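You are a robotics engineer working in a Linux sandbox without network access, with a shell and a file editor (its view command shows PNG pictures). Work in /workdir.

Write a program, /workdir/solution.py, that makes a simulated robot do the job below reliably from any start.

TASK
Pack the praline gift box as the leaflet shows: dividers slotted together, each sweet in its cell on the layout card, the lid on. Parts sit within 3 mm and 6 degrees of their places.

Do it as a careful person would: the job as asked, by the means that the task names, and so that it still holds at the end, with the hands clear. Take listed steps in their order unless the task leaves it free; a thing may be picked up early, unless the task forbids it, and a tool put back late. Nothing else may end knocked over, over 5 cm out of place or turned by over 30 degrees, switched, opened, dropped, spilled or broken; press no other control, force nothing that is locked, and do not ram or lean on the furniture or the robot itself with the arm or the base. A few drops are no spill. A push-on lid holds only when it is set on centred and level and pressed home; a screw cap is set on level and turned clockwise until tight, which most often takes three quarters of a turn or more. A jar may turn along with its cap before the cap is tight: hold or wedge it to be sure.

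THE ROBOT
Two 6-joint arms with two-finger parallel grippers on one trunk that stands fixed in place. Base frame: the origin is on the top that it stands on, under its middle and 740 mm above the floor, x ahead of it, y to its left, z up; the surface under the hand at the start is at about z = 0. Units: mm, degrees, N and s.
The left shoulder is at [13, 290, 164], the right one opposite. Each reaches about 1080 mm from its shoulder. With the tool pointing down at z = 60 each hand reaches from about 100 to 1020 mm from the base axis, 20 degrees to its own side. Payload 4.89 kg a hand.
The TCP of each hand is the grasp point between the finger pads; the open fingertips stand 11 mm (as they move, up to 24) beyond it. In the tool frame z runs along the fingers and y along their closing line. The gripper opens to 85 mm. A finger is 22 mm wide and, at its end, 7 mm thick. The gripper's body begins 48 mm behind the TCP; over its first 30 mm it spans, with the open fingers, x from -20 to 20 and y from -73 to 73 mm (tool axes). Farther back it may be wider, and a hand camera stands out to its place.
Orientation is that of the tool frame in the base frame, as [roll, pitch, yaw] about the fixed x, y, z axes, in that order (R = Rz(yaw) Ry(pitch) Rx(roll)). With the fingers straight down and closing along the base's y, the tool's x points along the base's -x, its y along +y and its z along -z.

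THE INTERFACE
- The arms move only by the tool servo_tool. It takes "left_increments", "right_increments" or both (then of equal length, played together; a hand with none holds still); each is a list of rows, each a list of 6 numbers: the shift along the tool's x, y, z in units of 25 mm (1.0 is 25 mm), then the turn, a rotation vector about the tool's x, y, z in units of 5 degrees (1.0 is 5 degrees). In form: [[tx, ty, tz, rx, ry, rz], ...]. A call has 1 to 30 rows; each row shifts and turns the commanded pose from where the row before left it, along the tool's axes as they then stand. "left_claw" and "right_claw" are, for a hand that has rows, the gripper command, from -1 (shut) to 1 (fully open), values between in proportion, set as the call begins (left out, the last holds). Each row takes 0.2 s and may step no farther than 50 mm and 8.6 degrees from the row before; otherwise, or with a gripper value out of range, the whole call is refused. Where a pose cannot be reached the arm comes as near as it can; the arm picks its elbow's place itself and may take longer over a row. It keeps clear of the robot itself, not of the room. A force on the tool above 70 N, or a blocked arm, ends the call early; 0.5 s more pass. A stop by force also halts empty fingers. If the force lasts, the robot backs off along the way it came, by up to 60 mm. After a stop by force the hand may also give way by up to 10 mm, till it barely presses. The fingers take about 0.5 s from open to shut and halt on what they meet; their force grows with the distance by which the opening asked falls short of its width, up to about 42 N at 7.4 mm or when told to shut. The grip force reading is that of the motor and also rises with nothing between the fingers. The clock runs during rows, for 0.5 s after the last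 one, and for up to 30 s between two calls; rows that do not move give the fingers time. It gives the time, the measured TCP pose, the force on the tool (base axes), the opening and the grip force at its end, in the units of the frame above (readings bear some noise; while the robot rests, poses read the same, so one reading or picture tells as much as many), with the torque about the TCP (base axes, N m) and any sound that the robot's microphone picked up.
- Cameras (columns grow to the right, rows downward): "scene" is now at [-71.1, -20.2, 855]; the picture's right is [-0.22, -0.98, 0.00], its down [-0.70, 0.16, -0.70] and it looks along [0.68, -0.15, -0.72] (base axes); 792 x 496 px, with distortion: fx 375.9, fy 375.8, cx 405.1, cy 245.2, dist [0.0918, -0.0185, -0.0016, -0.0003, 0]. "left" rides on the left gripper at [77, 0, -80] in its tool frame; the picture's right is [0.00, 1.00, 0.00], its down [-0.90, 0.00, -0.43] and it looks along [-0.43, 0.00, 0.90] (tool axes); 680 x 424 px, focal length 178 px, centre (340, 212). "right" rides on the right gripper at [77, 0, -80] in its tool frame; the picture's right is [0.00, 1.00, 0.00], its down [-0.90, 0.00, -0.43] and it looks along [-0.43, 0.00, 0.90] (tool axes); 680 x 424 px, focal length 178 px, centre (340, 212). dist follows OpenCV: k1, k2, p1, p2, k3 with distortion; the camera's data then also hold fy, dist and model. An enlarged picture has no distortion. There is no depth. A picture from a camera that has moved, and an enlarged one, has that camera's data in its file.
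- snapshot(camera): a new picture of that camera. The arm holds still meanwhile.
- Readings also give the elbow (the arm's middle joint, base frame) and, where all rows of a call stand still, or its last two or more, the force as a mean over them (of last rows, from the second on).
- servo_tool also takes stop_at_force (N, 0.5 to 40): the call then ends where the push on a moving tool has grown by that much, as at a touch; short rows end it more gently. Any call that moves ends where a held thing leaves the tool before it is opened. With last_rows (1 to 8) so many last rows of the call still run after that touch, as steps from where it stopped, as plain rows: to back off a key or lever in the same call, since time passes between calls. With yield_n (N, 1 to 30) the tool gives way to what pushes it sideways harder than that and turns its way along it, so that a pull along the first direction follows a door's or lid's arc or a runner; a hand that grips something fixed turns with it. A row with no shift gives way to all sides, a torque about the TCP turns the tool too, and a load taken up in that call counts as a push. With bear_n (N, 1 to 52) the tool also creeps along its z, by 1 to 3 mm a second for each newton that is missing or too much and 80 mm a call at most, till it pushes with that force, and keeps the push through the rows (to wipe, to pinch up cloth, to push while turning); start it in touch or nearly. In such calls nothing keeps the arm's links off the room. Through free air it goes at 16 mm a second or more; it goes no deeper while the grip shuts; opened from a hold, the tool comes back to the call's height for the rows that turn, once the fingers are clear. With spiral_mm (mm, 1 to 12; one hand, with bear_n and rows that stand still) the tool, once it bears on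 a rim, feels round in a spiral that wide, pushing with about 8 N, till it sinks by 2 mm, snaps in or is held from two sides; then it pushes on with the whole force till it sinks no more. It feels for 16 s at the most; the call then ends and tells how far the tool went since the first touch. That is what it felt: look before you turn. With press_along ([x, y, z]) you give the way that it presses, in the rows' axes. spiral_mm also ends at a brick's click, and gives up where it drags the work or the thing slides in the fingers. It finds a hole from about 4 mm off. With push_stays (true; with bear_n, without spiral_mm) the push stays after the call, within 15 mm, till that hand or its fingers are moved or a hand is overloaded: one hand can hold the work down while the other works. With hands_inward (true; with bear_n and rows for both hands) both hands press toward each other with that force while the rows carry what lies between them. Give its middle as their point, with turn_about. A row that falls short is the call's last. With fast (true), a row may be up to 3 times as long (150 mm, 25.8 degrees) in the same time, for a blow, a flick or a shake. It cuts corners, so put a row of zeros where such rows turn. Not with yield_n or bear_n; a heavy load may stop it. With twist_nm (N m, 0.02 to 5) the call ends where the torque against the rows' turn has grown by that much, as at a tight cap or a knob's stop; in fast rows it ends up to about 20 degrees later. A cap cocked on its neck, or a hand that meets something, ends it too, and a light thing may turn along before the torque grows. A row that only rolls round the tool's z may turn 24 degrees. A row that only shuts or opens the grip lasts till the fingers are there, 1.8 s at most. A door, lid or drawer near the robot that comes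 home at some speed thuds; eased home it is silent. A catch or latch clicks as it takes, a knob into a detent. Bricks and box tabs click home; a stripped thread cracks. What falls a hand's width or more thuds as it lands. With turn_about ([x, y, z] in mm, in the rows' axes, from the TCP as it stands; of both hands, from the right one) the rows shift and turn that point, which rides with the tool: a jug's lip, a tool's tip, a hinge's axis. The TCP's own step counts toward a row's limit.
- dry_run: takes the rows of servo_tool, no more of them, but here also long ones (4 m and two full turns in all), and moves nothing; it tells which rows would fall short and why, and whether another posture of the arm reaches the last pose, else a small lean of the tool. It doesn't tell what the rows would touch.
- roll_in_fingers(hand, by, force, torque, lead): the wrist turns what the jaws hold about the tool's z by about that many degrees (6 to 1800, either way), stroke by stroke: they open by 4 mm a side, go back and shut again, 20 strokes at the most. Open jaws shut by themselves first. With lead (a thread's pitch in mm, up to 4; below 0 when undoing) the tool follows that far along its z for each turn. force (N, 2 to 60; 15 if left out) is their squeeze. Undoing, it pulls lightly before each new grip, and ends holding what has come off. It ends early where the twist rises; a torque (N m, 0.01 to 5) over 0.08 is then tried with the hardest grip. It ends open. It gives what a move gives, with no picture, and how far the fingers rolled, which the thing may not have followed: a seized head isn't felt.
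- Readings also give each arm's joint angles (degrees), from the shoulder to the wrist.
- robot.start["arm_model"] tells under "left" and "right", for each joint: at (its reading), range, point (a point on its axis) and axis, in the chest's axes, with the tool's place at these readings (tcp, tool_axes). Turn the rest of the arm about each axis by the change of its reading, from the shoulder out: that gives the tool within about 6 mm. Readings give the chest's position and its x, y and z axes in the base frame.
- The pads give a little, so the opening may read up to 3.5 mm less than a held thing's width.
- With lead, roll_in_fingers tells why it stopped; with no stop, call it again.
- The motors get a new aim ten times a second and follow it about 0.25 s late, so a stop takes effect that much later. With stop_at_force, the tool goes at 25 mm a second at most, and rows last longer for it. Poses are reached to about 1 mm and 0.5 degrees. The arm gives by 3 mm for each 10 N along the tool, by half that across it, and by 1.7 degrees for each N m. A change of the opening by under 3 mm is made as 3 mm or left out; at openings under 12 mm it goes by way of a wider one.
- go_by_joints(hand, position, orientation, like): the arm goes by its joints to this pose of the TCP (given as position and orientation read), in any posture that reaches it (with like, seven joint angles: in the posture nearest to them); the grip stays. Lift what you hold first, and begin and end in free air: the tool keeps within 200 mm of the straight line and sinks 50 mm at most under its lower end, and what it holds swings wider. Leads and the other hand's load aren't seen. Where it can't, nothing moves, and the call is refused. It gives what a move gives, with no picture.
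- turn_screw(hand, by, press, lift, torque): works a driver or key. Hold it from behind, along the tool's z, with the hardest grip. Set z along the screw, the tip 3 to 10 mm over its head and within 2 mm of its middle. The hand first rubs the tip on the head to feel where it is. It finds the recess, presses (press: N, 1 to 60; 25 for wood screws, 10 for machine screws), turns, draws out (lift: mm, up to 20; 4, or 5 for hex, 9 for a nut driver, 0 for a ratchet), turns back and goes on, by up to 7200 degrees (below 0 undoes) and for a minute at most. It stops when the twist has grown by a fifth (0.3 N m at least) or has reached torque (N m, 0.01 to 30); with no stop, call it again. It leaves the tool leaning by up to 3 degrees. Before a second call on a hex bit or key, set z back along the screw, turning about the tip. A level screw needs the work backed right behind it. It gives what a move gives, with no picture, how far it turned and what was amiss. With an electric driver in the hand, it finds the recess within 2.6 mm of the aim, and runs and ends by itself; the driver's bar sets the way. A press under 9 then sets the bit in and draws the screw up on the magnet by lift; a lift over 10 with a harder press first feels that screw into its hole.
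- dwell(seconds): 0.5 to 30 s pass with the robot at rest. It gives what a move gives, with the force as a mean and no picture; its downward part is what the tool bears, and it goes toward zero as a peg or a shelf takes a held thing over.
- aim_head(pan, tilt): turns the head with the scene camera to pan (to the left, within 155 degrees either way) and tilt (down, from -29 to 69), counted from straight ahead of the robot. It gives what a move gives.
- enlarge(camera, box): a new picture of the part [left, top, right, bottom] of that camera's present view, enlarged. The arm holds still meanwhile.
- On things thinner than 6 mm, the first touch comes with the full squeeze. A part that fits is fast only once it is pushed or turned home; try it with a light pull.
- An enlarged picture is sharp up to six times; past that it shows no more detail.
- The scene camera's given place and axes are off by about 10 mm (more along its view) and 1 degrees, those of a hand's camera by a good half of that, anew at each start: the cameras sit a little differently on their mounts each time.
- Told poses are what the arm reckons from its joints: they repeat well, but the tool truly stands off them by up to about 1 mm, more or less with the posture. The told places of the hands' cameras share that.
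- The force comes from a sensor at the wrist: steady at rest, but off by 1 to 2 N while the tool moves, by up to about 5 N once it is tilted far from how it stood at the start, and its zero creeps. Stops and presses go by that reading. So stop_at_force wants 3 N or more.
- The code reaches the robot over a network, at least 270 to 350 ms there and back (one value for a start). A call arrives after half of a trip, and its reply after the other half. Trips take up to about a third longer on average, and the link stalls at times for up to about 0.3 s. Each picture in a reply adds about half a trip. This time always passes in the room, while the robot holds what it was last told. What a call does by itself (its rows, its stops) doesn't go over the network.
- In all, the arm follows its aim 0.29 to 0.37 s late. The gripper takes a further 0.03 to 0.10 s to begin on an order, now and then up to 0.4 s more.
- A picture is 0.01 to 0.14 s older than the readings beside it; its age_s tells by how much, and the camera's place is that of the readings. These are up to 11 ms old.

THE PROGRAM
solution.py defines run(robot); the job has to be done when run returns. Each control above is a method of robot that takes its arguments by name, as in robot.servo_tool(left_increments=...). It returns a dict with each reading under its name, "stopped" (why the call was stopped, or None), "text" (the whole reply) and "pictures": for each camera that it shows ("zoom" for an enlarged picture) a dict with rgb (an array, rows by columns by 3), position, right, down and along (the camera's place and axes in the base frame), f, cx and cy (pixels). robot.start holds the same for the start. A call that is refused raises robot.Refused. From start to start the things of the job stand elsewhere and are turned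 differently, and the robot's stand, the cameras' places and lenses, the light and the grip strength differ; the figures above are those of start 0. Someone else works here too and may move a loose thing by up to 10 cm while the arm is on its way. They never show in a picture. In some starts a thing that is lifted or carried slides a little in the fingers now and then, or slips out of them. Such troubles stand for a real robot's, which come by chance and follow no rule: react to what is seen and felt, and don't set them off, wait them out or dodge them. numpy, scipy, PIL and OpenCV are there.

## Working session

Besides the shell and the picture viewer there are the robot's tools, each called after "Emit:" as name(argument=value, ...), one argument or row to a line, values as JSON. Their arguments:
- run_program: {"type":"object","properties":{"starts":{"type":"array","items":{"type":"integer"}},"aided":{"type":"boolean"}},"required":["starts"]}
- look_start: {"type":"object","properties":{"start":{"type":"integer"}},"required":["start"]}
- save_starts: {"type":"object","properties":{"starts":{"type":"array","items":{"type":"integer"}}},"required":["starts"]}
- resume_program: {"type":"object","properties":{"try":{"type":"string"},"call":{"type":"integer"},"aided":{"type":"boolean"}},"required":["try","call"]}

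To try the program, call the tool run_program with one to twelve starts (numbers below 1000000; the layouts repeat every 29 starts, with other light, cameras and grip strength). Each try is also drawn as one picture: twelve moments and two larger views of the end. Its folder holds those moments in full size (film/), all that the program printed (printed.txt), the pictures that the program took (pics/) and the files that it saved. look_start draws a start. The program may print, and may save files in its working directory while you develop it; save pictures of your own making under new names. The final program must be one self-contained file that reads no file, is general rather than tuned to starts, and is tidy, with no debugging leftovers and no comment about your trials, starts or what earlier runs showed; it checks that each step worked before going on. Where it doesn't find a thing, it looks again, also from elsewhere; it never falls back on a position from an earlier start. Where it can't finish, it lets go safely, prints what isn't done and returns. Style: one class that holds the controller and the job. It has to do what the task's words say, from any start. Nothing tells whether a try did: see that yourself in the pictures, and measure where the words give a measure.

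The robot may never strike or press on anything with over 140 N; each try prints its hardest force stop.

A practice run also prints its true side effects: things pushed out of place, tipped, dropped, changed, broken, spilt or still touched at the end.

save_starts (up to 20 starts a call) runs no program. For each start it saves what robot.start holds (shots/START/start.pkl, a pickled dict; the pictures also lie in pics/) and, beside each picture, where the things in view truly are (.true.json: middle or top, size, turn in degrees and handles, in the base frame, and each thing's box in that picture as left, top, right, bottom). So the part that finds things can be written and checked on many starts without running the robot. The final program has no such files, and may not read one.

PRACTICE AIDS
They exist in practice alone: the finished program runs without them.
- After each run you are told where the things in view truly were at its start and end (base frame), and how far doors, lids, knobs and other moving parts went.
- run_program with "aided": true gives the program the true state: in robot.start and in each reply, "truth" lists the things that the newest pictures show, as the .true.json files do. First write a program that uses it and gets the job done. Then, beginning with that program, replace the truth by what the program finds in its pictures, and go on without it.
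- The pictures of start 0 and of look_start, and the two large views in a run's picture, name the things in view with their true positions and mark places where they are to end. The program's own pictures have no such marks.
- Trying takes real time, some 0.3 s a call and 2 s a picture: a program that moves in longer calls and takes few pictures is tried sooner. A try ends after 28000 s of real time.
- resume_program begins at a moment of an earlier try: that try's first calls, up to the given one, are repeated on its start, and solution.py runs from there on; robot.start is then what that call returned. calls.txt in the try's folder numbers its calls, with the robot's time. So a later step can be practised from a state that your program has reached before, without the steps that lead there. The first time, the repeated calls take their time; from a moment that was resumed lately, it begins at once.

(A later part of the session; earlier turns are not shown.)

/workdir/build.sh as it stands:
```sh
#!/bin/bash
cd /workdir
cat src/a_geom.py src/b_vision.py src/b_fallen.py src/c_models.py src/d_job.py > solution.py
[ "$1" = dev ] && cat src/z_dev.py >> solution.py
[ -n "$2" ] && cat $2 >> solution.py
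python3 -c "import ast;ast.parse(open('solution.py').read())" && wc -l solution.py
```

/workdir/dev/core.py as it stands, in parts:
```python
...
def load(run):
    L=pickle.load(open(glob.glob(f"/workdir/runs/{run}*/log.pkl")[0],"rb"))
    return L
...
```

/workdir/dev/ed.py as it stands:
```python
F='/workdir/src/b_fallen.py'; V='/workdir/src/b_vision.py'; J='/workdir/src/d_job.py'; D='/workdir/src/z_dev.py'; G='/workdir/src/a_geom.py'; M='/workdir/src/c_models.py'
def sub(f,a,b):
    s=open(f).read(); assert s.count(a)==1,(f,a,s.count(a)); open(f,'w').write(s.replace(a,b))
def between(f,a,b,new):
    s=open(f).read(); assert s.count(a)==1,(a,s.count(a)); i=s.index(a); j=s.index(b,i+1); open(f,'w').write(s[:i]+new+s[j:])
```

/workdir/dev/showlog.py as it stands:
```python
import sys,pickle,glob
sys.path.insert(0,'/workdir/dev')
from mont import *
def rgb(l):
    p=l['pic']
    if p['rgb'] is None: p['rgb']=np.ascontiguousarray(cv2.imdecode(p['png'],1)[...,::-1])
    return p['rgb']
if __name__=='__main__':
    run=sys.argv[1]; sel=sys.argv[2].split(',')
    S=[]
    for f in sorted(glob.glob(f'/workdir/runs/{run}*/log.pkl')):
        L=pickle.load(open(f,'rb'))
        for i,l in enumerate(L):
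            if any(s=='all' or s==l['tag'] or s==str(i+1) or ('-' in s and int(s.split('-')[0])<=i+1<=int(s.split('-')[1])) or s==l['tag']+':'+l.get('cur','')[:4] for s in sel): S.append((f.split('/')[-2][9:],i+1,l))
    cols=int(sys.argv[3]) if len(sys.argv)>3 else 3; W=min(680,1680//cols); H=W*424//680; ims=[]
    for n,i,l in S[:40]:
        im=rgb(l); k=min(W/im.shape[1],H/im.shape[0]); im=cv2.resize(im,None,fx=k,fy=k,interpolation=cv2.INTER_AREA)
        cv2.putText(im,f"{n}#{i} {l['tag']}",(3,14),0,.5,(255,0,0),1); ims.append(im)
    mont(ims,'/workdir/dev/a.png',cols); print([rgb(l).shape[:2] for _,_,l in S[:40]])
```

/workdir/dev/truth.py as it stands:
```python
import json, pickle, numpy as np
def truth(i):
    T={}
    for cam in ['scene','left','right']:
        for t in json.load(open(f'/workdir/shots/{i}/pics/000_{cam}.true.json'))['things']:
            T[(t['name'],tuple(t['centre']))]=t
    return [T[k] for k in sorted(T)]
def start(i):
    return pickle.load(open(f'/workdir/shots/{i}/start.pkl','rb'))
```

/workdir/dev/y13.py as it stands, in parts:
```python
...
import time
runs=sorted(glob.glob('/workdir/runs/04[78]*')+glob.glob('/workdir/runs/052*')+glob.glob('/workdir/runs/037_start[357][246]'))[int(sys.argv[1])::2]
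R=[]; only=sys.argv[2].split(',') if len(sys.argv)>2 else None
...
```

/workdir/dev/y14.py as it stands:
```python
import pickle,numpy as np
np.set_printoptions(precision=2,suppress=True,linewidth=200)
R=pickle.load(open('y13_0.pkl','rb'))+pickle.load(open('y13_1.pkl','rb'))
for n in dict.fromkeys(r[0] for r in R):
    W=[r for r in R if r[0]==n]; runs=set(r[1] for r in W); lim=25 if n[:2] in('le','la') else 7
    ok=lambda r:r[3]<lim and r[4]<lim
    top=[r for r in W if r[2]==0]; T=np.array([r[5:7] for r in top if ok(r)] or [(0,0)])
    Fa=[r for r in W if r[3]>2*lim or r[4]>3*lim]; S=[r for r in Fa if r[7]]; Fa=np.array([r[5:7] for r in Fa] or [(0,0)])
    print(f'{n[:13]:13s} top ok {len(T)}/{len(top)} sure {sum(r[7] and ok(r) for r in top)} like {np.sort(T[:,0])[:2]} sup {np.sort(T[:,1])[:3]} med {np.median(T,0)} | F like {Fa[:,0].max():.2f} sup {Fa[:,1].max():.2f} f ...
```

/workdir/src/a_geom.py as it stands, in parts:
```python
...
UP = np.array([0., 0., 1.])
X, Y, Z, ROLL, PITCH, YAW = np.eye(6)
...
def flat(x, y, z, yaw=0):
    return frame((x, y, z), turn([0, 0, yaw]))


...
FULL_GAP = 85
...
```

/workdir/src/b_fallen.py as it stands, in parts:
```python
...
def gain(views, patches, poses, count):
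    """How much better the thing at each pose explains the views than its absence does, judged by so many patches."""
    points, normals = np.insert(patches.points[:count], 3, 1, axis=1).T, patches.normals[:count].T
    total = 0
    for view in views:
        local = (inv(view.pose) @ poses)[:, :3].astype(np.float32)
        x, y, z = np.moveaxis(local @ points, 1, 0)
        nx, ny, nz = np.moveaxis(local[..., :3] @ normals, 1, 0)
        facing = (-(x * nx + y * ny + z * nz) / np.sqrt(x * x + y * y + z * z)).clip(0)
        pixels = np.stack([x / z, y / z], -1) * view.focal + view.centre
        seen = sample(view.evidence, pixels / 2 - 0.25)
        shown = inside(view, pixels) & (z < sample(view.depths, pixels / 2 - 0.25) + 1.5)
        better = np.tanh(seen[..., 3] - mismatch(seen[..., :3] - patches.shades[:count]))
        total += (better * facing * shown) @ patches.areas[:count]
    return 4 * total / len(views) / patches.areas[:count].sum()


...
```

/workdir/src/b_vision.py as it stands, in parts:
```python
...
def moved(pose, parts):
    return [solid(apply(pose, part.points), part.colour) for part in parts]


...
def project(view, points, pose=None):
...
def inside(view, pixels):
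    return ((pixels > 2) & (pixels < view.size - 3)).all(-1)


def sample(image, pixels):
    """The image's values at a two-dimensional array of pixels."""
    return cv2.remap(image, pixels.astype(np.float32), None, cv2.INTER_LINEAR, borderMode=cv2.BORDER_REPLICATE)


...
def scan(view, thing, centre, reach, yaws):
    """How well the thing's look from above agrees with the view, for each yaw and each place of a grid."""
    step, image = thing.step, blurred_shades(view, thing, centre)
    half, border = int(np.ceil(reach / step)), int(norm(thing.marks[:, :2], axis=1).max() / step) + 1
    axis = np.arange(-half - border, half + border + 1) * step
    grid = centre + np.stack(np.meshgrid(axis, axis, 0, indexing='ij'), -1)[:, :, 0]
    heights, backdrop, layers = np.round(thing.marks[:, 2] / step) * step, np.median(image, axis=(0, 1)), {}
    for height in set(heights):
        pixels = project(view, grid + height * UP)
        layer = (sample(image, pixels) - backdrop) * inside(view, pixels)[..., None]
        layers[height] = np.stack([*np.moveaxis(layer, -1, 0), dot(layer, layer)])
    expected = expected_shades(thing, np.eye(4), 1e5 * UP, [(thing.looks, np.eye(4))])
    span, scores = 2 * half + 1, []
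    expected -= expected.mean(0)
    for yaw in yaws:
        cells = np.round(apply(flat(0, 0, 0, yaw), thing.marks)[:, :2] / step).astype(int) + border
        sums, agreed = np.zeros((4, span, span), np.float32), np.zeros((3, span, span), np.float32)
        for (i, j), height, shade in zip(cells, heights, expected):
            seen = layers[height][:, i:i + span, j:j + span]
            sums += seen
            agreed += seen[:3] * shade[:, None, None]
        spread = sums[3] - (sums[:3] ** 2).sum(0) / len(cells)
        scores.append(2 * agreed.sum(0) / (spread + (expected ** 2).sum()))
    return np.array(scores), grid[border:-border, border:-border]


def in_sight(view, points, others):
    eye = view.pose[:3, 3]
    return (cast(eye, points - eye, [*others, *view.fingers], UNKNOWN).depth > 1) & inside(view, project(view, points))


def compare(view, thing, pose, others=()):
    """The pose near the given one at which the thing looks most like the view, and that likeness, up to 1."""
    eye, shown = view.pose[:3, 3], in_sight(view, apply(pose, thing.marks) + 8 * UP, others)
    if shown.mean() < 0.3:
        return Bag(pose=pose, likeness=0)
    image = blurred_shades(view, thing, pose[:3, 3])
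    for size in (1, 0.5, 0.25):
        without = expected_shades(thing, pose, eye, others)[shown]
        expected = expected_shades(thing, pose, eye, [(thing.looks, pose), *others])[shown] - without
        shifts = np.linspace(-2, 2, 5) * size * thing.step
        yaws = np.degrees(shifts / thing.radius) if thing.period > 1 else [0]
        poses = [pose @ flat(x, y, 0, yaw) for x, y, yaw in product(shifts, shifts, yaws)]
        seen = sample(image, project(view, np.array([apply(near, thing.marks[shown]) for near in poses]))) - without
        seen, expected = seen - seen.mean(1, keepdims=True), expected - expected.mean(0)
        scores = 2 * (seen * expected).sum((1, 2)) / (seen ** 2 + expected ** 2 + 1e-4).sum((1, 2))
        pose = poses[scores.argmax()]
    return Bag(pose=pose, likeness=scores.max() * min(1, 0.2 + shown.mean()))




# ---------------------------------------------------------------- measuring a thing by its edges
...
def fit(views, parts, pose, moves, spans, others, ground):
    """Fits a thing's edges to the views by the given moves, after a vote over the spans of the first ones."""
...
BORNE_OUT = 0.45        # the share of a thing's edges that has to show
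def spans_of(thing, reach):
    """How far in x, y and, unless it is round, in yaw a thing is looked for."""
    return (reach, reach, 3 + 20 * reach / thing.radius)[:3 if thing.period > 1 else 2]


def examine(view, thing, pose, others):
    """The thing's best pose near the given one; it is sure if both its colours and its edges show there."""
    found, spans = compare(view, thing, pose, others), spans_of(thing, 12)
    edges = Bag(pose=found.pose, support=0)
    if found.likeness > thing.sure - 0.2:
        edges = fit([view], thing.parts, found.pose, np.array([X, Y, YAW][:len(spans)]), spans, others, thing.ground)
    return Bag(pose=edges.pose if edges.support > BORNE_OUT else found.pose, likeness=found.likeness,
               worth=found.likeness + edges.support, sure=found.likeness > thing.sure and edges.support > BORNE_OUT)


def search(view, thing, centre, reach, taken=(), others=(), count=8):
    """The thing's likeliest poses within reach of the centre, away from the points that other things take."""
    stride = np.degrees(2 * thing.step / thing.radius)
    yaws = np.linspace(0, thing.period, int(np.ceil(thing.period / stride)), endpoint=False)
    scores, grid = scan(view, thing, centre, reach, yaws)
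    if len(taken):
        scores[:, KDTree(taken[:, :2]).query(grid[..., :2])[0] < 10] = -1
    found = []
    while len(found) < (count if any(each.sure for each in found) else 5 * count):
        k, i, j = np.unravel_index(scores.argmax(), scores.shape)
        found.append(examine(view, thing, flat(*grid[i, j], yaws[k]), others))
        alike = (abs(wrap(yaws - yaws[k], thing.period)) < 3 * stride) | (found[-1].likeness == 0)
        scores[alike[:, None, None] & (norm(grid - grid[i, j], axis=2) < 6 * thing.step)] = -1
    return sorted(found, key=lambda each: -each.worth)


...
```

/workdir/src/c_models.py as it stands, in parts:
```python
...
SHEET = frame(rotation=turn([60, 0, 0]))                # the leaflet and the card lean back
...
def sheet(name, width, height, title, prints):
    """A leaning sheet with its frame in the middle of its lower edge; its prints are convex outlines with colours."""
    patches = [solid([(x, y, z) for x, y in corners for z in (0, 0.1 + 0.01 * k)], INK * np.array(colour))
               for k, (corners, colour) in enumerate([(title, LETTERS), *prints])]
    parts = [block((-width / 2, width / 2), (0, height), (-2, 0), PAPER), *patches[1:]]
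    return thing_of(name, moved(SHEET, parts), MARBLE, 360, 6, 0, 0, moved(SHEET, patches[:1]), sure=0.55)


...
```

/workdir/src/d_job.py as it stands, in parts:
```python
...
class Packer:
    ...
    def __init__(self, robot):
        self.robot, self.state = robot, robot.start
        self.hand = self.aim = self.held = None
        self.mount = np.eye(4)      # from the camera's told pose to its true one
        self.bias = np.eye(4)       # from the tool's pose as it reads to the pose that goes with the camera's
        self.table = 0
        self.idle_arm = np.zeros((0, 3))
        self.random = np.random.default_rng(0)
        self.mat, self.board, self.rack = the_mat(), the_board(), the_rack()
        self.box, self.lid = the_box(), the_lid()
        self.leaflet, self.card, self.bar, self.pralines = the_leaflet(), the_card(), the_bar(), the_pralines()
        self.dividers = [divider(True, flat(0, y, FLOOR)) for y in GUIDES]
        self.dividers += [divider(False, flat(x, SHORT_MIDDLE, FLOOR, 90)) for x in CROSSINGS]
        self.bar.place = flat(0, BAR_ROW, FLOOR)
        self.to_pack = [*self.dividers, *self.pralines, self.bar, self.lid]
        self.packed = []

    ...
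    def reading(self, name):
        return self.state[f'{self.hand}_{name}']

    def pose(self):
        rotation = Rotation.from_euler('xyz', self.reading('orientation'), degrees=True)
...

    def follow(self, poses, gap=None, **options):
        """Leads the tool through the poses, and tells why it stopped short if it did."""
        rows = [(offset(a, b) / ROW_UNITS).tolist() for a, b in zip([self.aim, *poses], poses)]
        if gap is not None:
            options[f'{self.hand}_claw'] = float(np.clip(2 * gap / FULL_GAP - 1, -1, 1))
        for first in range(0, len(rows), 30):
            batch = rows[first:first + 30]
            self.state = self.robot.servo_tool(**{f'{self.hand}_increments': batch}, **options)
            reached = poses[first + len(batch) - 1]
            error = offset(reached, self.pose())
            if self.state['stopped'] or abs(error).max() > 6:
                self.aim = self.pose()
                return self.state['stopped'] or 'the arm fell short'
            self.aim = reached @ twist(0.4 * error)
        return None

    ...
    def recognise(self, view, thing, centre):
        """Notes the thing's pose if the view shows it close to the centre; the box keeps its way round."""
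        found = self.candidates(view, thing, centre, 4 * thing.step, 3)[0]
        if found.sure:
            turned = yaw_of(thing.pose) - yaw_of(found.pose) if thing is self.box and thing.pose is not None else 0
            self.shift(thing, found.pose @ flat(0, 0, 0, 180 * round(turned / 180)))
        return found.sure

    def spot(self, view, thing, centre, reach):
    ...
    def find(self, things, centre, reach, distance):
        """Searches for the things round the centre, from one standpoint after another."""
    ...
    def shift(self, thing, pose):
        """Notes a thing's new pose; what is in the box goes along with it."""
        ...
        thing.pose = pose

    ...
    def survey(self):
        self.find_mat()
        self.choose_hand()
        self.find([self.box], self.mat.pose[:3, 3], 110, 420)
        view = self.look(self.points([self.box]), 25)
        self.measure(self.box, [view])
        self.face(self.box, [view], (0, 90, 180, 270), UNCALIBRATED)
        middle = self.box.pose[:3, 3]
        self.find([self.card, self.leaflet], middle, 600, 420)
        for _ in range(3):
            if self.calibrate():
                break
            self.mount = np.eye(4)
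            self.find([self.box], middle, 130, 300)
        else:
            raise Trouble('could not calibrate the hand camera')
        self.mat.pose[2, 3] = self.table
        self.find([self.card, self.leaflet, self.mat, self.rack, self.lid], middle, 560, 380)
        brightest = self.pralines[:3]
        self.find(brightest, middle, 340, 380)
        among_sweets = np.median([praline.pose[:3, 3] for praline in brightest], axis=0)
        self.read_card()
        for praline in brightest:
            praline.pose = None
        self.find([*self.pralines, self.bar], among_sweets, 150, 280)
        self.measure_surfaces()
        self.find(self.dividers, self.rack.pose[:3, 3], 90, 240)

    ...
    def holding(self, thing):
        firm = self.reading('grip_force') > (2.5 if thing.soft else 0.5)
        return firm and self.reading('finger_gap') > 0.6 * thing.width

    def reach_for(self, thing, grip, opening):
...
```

```bash
cd /workdir; grep -h -E "gap (19|2[0-9]|1[0-9])(\.[0-9])? -> " runs/05[23]*/trace.txt | cut -d']' -f2- | awk '{d=$4-$2; printf "%.1f %.1f\n", d, $5}' | sort -n | awk '{b=int($1*2)/2; n[b]++; s[b]+=$2; if(!(b in lo)||$2<lo[b])lo[b]=$2; if($2>hi[b])hi[b]=$2} END{for(b in n) print b, n[b], lo[b], s[b]/n[b], hi[b]}' | sort -n; grep -B6 -A3 "gap 19 -> 19.9 0.6" runs/*/trace.txt | cut -c1-170
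```

```text
1 2 0.7 1.05 1.4
1.5 1 8.0 8 8.0
2 31 5.8 7.66774 14.0
2.5 69 4.6 7.75362 16.6
3 13 4.7 8.64615 14.0
runs/049_start61/trace.txt-[81 #49] LET GO <run_path>.Trouble: left the tool
runs/049_start61/trace.txt-[91 #53] anyhow 4 120 1.29 [401. 146.  19.]
runs/049_start61/trace.txt-[99 #57] anyhow 4 12 1.41 [401. 146.  19.]
runs/049_start61/trace.txt-[99 #57] NOTE found [-92.  41.  17.] slant 91 (true 91 off 0.5)
runs/049_start61/trace.txt-[99 #57] NOTE edges
runs/049_start61/trace.txt-[103 #58] lower 14.3 -> 13.6 [-0.2, 0.0, 0.2]
runs/049_start61/trace.txt:[105 #58] gap 19 -> 19.9 0.6
runs/049_start61/trace.txt-[105 #58] LET GO <run_path>.Trouble: the fingers missed the long divider
runs/049_start61/trace.txt-[116 #62] anyhow 4 120 1.40 [402. 145.  19.]
runs/049_start61/trace.txt-[124 #66] anyhow 4 12 1.40 [401. 145.  18.]
```

```bash
cd /workdir/dev; cat > e1.py <<'E'
from ed import *
sub(J,'''        firm = self.reading('grip_force') > (2.5 if thing.soft else 0.5)
        return firm and self.reading('finger_gap') > 0.6 * thing.width
''','''        halted = self.reading('finger_gap') > max(self.asked_gap + 0.5, 0.6 * thing.width)
        return halted and (self.reading('grip_force') > 2.5 or not thing.soft)
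''')
sub(J,'''        if gap is not None:
            options''','''        if gap is not None:
            self.asked_gap = gap
            options''')
sub(J,'''        self.table = 0
        self.idle''','''        self.table, self.asked_gap = 0, FULL_GAP
        self.idle''')
sub(F,'''        pixels = np.stack([x / z, y / z], -1) * view.focal + view.centre''','''        pixels = np.stack([x, y], -1) / z.clip(1)[..., None] * view.focal + view.centre''')
sub(V,'''        pixels = project(view, grid + height * UP)
        layer = (sample(image, pixels) - backdrop) * inside(view, pixels)[..., None]
''','''        shown = in_sight(view, grid.reshape(-1, 3) + height * UP, ()).reshape(len(axis), -1, 1)
        layer = (sample(image, project(view, grid + height * UP)) - backdrop) * shown
''')
sub(V,'''    return Bag(pose=pose, likeness=scores.max() * min(1, 0.2 + shown.mean()))



''','''    return Bag(pose=pose, likeness=scores.max() * min(1, 0.2 + shown.mean()))

''')
between(V,'def examine(','def search(','''def examine(view, thing, pose, others):
    """The thing's best pose near the given one; it is sure if its colours and its edges together bear it out."""
    found, spans = compare(view, thing, pose, others), spans_of(thing, 12)
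    edges = Bag(pose=found.pose, support=0)
    if found.likeness > thing.sure - 0.2:
        edges = fit([view], thing.parts, found.pose, np.array([X, Y, YAW][:len(spans)]), spans, others, thing.ground)
    worth = found.likeness + edges.support
    return Bag(pose=edges.pose if edges.support > BORNE_OUT else found.pose, likeness=found.likeness, worth=worth,
               sure=found.likeness > thing.sure and worth > thing.sure + 0.55)


''')
sub(M,"moved(SHEET, patches[:1]), sure=0.55)","moved(SHEET, patches[:1]), sure=0.45)")
sub(J,'''            self.shift(thing, found.pose @ flat(0, 0, 0, 180 * round(turned / 180)))
''','''            self.shift(thing, found.pose @ flat(0, 0, 0, 180 * round(turned / 180)))
            thing.seen_in = view
''')
sub(J,'''        self.find([self.card, self.leaflet, self.mat, self.rack, self.lid], middle, 560, 380)
''','''        for thing in (self.card, self.leaflet):
            thing.seen_in.pose = thing.seen_in.told @ self.mount
            if not self.recognise(thing.seen_in, thing, thing.pose[:3, 3]):
                self.find([thing], middle, 560, 380)
        self.find([self.mat, self.rack, self.lid], middle, 560, 380)
''')
E
python3 e1.py; cd ..; ./build.sh dev; grep -n "sure=" src/c_models.py | cut -c1-160; sed -n 100,176p src/c_models.py
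```

```text
1964 solution.py
30:def thing_of(name, parts, ground, period, step, foot=0, margin=6, trim=(), marks=(), sure=0.72, key=None,
42:                 marks=np.vstack([marks_of(looks, ground, margin), *marks]), sure=sure, pose=None, fallen=False,
112:    return thing_of('mat', parts, MARBLE, 180, 5, margin=12, sure=0.5)
123:    return thing_of('box', parts + guides, TAN, 180, 3, MAT_TOP, sure=0.5, key=guides, standpoints=(-45, 45),
154:    return thing_of(name, parts, TAN, symmetry or 1, 2, BOARD_TOP, 8, sure=0.55, place=None, symmetry=symmetry,
191:    return thing_of(name, moved(SHEET, parts), MARBLE, 360, 6, 0, 0, moved(SHEET, patches[:1]), sure=0.45)

def bead(colour):
    return lathe([(4.9, 23.5), (4.8, 24.4), (4, 25.4), (2.2, 26)], colour, 10)


def ring(radius, top, colour, inner_colour):
    return [lathe([(r, top - 0.6), (r, top + 0.01 * k)], tint, 16)
            for k, (r, tint) in enumerate([(radius, colour), (radius - 1.5, inner_colour)])]


def the_mat():
    parts = [slab(219, 198, MAT_TOP - 0.1, ORANGE), slab(199, 178, MAT_TOP, TAN)]
    return thing_of('mat', parts, MARBLE, 180, 5, margin=12, sure=0.5)


def the_box():
    parts = [slab(138, 132, FLOOR - 0.1, WINE), slab(127, 121, FLOOR, SHADED, 2)]
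    guides = []
    for side in (-1, 1):
        parts += [block((-65, 65), (59 * side, 62 * side), (2, 18), CREAM),
                  block((62 * side, 65 * side), (-60, 60), (2, 18), CREAM)]
        guides += [block((58 * side, 63 * side), (y + 1.4 * k, y + 4.4 * k), (2, 17), GOLD)
                   for y in GUIDES for k in (-1, 1)]
    return thing_of('box', parts + guides, TAN, 180, 3, MAT_TOP, sure=0.5, key=guides, standpoints=(-45, 45),
                    rim=np.array([63.5, 60.5, 18]))


def the_rack():
    return thing_of('rack', [slab(145, 170, RACK_TOP, SLATE)], MARBLE, 180, 5, margin=12)


def the_board():
    return thing_of('board', [slab(170, 200, BOARD_TOP, TAN)], MARBLE, 180, 5)


def divider(long, place):
    """Long dividers have their notches up, short ones down and towards one end."""
    half, notches = (61.5, CROSSINGS) if long else (45, [y - SHORT_MIDDLE for y in GUIDES[::-1]])
    back, middle, bevel, mouth = (0, 10, 18, 20) if long else (20, 10, 2, 0)
    parts = [block((-half, half), (-1, 1), (back, middle), GOLD)]
    for start, end in zip([-half - 1.35, *notches], [*notches, half + 1.35]):
        teeth = [(x, y, z) for z, gap in (((back + middle) / 2, 1.35), (bevel, 1.35), (mouth, 2.45)) for y in (-1, 1)
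                 for x in (start + (gap if start > -half else 1.35), end - (gap if end < half else 1.35))]
        parts.append(solid(teeth, GOLD))
    holes = [block((x - 1.35, x + 1.35), (-1.1, 1.1), (6, 10), DARK) for x in notches]
    grips = [0] if long else [np.mean(notches), np.mean(notches) + 42]
    tips = [(side * x, 0, 19) for side in (-1, 1) for x in half + np.linspace(-14, 14, 40)]
    return thing_of(('long' if long else 'short') + ' divider', parts, SLATE, 180, 1.5, RACK_SLOT, 5, (), tips, 0.55,
                    place=place, symmetry=180 if long else 360, key=None if long else holes, width=2,
                    standpoints=(-75, 75), grips=[(x, 10, yaw) for x in grips for yaw in (0, 180)])


def sweet(name, parts, symmetry=None, width=27, grip_yaws=range(0, 360, 30), domed=False):
    """A sweet; a round one has no symmetry angle."""
    return thing_of(name, parts, TAN, symmetry or 1, 2, BOARD_TOP, 8, sure=0.55, place=None, symmetry=symmetry,
                    width=width, soft=True, domed=domed, standpoints=(-45, 45),
                    grips=[(0, 10 if domed else 13, yaw) for yaw in grip_yaws])


def the_pralines():
    return [sweet('raspberry praline', [lathe(DOME, PINK)], domed=True),
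            sweet('pistachio praline', [lathe(DRUM, GREEN), *ring(7.7, 24.5, DARK, GREEN)]),
            sweet('blueberry praline', [lathe(DRUM, BLUE, 8), bead(CREAM)], 45, 27, np.arange(22.5, 360, 45)),
            sweet('dark praline', [lathe(DOME, DARK), *ring(8.9, 23.8, BROWN, DARK)], domed=True),
            sweet('foiled praline', [lathe(DOME, FOIL)], domed=True),
            sweet('white praline', [rounded(23, 23, 23.8, 2.7, CREAM), bead(DARK)], 90, 23, range(0, 360, 90))]


def the_bar():
    stripes = [part for x in range(-40, 41, 10)
               for part in moved(flat(x, 0, 0, -22), [slab(1.6, 15.6, 24.4, CREAM, 23)])]
    return sweet('marzipan bar', [rounded(99.6, 19.4, 23.8, 3.3, BROWN), *stripes], 180, 20.4, (0, 180))


def the_lid():
    parts = [slab(*2 * LID_HALF, LID_TOP, WINE), slab(137, 16, 33.15, GOLD), slab(16, 131, 33.15, GOLD)]
    bow = [rounded(68, 19, 50, 4, (.58, .45, .19))]
```

```bash
cd /workdir/dev; sed -i "s#glob.glob('/workdir/runs/052\*')#glob.glob('/workdir/runs/052*')+[d for d in glob.glob('/workdir/runs/053*') if d[-3:] not in('111','130')]#" y13.py; cat core.py | head -20; (python3 y13.py 0 2>&1 | tail -3) & (python3 y13.py 1 2>&1 | tail -3); wait; python3 y14.py
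```

```text
import sys,glob,pickle
for f in ('a_geom','b_vision','b_fallen','c_models'): exec(open(f'/workdir/src/{f}.py').read())
from mont import *
from truth import *
np.set_printoptions(precision=2,suppress=True,linewidth=200)
def tp(t):
    P=flat(*t['centre'][:2],t['foot_top_z'][0],t['yaw'])
    return P@frame((0,-t['size'][1]/2,0)) if t['name'] in('praline leaflet','layout card') else P
ALIAS={'box':'gift box','lid':'ribboned lid','leaflet':'praline leaflet','mat':'gift box'}
def err(th,pose,T):
    c=[tp(t) for t in T if t['name']==ALIAS.get(th.name,th.name)]
    if not c: return None
    P=min(c,key=lambda P:norm(P[:2,3]-pose[:2,3])); e=offset(P,pose); e[5]=wrap(e[5],th.period) if th.period>1 else 0; return e
from showlog import rgb
def load(run):
    L=pickle.load(open(glob.glob(f"/workdir/runs/{run}*/log.pkl")[0],"rb"))
    return L
def lv(l):
    rgb(l); v=view_of(l["pic"],l["mount"]); v.fingers=[(gripper(l["gap"]),v.told@inv(CAMERA))] if l["cam"]==l["hand"] else []; v.tool=v.told@inv(CAMERA); v.rgb=l["pic"]["rgb"]; return v
def draw(v,outs=(),pose=None):
layout card0  top ok 28/28 sure 28 like [0.63 0.65] sup [0.54 0.56 0.6 ] med [0.94 0.79] | F like 0.60 sup 0.36 falsesure 0 top 0 t 2.7
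leaflet0      top ok 28/28 sure 28 like [0.67 0.67] sup [0.48 0.56 0.56] med [0.89 0.73] | F like 0.71 sup 0.41 falsesure 9 top 0 t 4.5
layout card   top ok 27/28 sure 27 like [0.57 0.6 ] sup [0.73 0.75 0.76] med [0.94 0.82] | F like 0.60 sup 0.36 falsesure 0 top 0 t 2.1
leaflet       top ok 28/28 sure 28 like [0.5  0.51] sup [0.64 0.7  0.71] med [0.8  0.79] | F like 0.70 sup 0.41 falsesure 1 top 0 t 4.1
mat           top ok 28/28 sure 28 like [0.84 0.85] sup [0.98 0.98 0.98] med [0.87 0.99] | F like 0.67 sup 0.59 falsesure 9 top 0 t 1.2
rack          top ok 28/28 sure 28 like [0.77 0.77] sup [0.59 0.64 0.76] med [0.81 0.87] | F like 0.77 sup 0.63 falsesure 0 top 0 t 0.9
lid           top ok 28/28 sure 26 like [0.54 0.57] sup [0.7  0.71 0.73] med [0.94 0.87] | F like 0.82 sup 0.69 falsesure 5 top 0 t 1.6
raspberry pra top ok 28/28 sure 28 like [0.77 0.8 ] sup [0.77 0.8  0.82] med [0.87 0.93] | F like 0.45 sup 0.96 falsesure 0 top 0 t 0.3
pistachio pra top ok 28/28 sure 28 like [0.79 0.8 ] sup [0.72 0.73 0.74] med [0.85 0.88] | F like 0.64 sup 0.50 falsesure 0 top 0 t 0.4
blueberry pra top ok 28/28 sure 28 like [0.89 0.89] sup [0.66 0.66 0.66] med [0.94 0.83] | F like 0.44 sup 0.27 falsesure 0 top 0 t 0.3
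dark praline  top ok 28/28 sure 28 like [0.81 0.82] sup [0.74 0.78 0.8 ] med [0.88 0.88] | F like 0.67 sup 0.53 falsesure 0 top 0 t 0.5
foiled pralin top ok 28/28 sure 28 like [0.7  0.78] sup [0.58 0.68 0.71] med [0.84 0.81] | F like 0.50 sup 0.54 falsesure 0 top 0 t 0.4
white praline top ok 28/28 sure 28 like [0.76 0.77] sup [0.48 0.63 0.66] med [0.82 0.75] | F like 0.68 sup 0.44 falsesure 0 top 0 t 0.5
marzipan bar  top ok 28/28 sure 28 like [0.6  0.63] sup [0.76 0.81 0.81] med [0.69 0.94] | F like 0.74 sup 0.74 falsesure 5 top 0 t 1.0
long divider  top ok 55/56 sure 55 like [0.61 0.62] sup [0.63 0.72 0.72] med [0.69 0.82] | F like 0.68 sup 0.44 falsesure 0 top 0 t 1.0
short divider top ok 56/56 sure 56 like [0.79 0.8 ] sup [0.7  0.75 0.75] med [0.9  0.85] | F like 0.48 sup 0.21 falsesure 0 top 0 t 0.8
```

```bash
cd /workdir/dev; sed -i 's/moved(SHEET, patches\[:1\]), sure=0.45)/moved(SHEET, patches[:1]), sure=0.55)/' ../src/c_models.py; grep -c "sure=0.55" ../src/c_models.py; python3 - <<'E'
import pickle,numpy as np
R=pickle.load(open('y13_0.pkl','rb'))+pickle.load(open('y13_1.pkl','rb'))
for r in R:
    lim=25 if r[0][:2] in('le','la') else 7
    if r[2]==0 and not(r[3]<lim and r[4]<lim): print([x if isinstance(x,str) else round(float(x),2) for x in r])
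for n in('leaflet0','leaflet','layout card0','marzipan bar'):
    print(n,sorted([(round(r[5]+r[6],2),round(r[3]),round(r[4])) for r in R if r[0]==n and (r[3]>50 or r[4]>75 if n[0]=='l' else r[3]>14 or r[4]>21)])[-5:])
E
cd ..; ./build.sh dev
```

```text
2
['long divider', '048_start60140522539444368', 0.0, 89.73, 0.01, 0.62, 0.3, 0.0, 2.71]
['layout card', '052_start113140522540092304', 0.0, 586.41, 64.89, 0.58, 0.18, 0.0, 4.47]
leaflet0 [(np.float64(1.03), 248, 596), (np.float64(1.03), 257, 590), (np.float64(1.04), 253, 605), (np.float64(1.04), 257, 584), (np.float64(1.05), 253, 606)]
leaflet [(np.float64(0.96), 250, 606), (np.float64(0.96), 252, 596), (np.float64(0.98), 250, 606), (np.float64(0.98), 252, 593), (np.float64(1.03), 247, 579)]
layout card0 [(np.float64(0.82), 456, 140), (np.float64(0.85), 59, 89), (np.float64(0.86), 410, 40), (np.float64(0.88), 61, 96), (np.float64(0.95), 52, 78)]
marzipan bar [(np.float64(1.21), 20, 0), (np.float64(1.25), 21, 0), (np.float64(1.25), 21, 0), (np.float64(1.26), 21, 0), (np.float64(1.35), 21, 0)]
1964 solution.py
```

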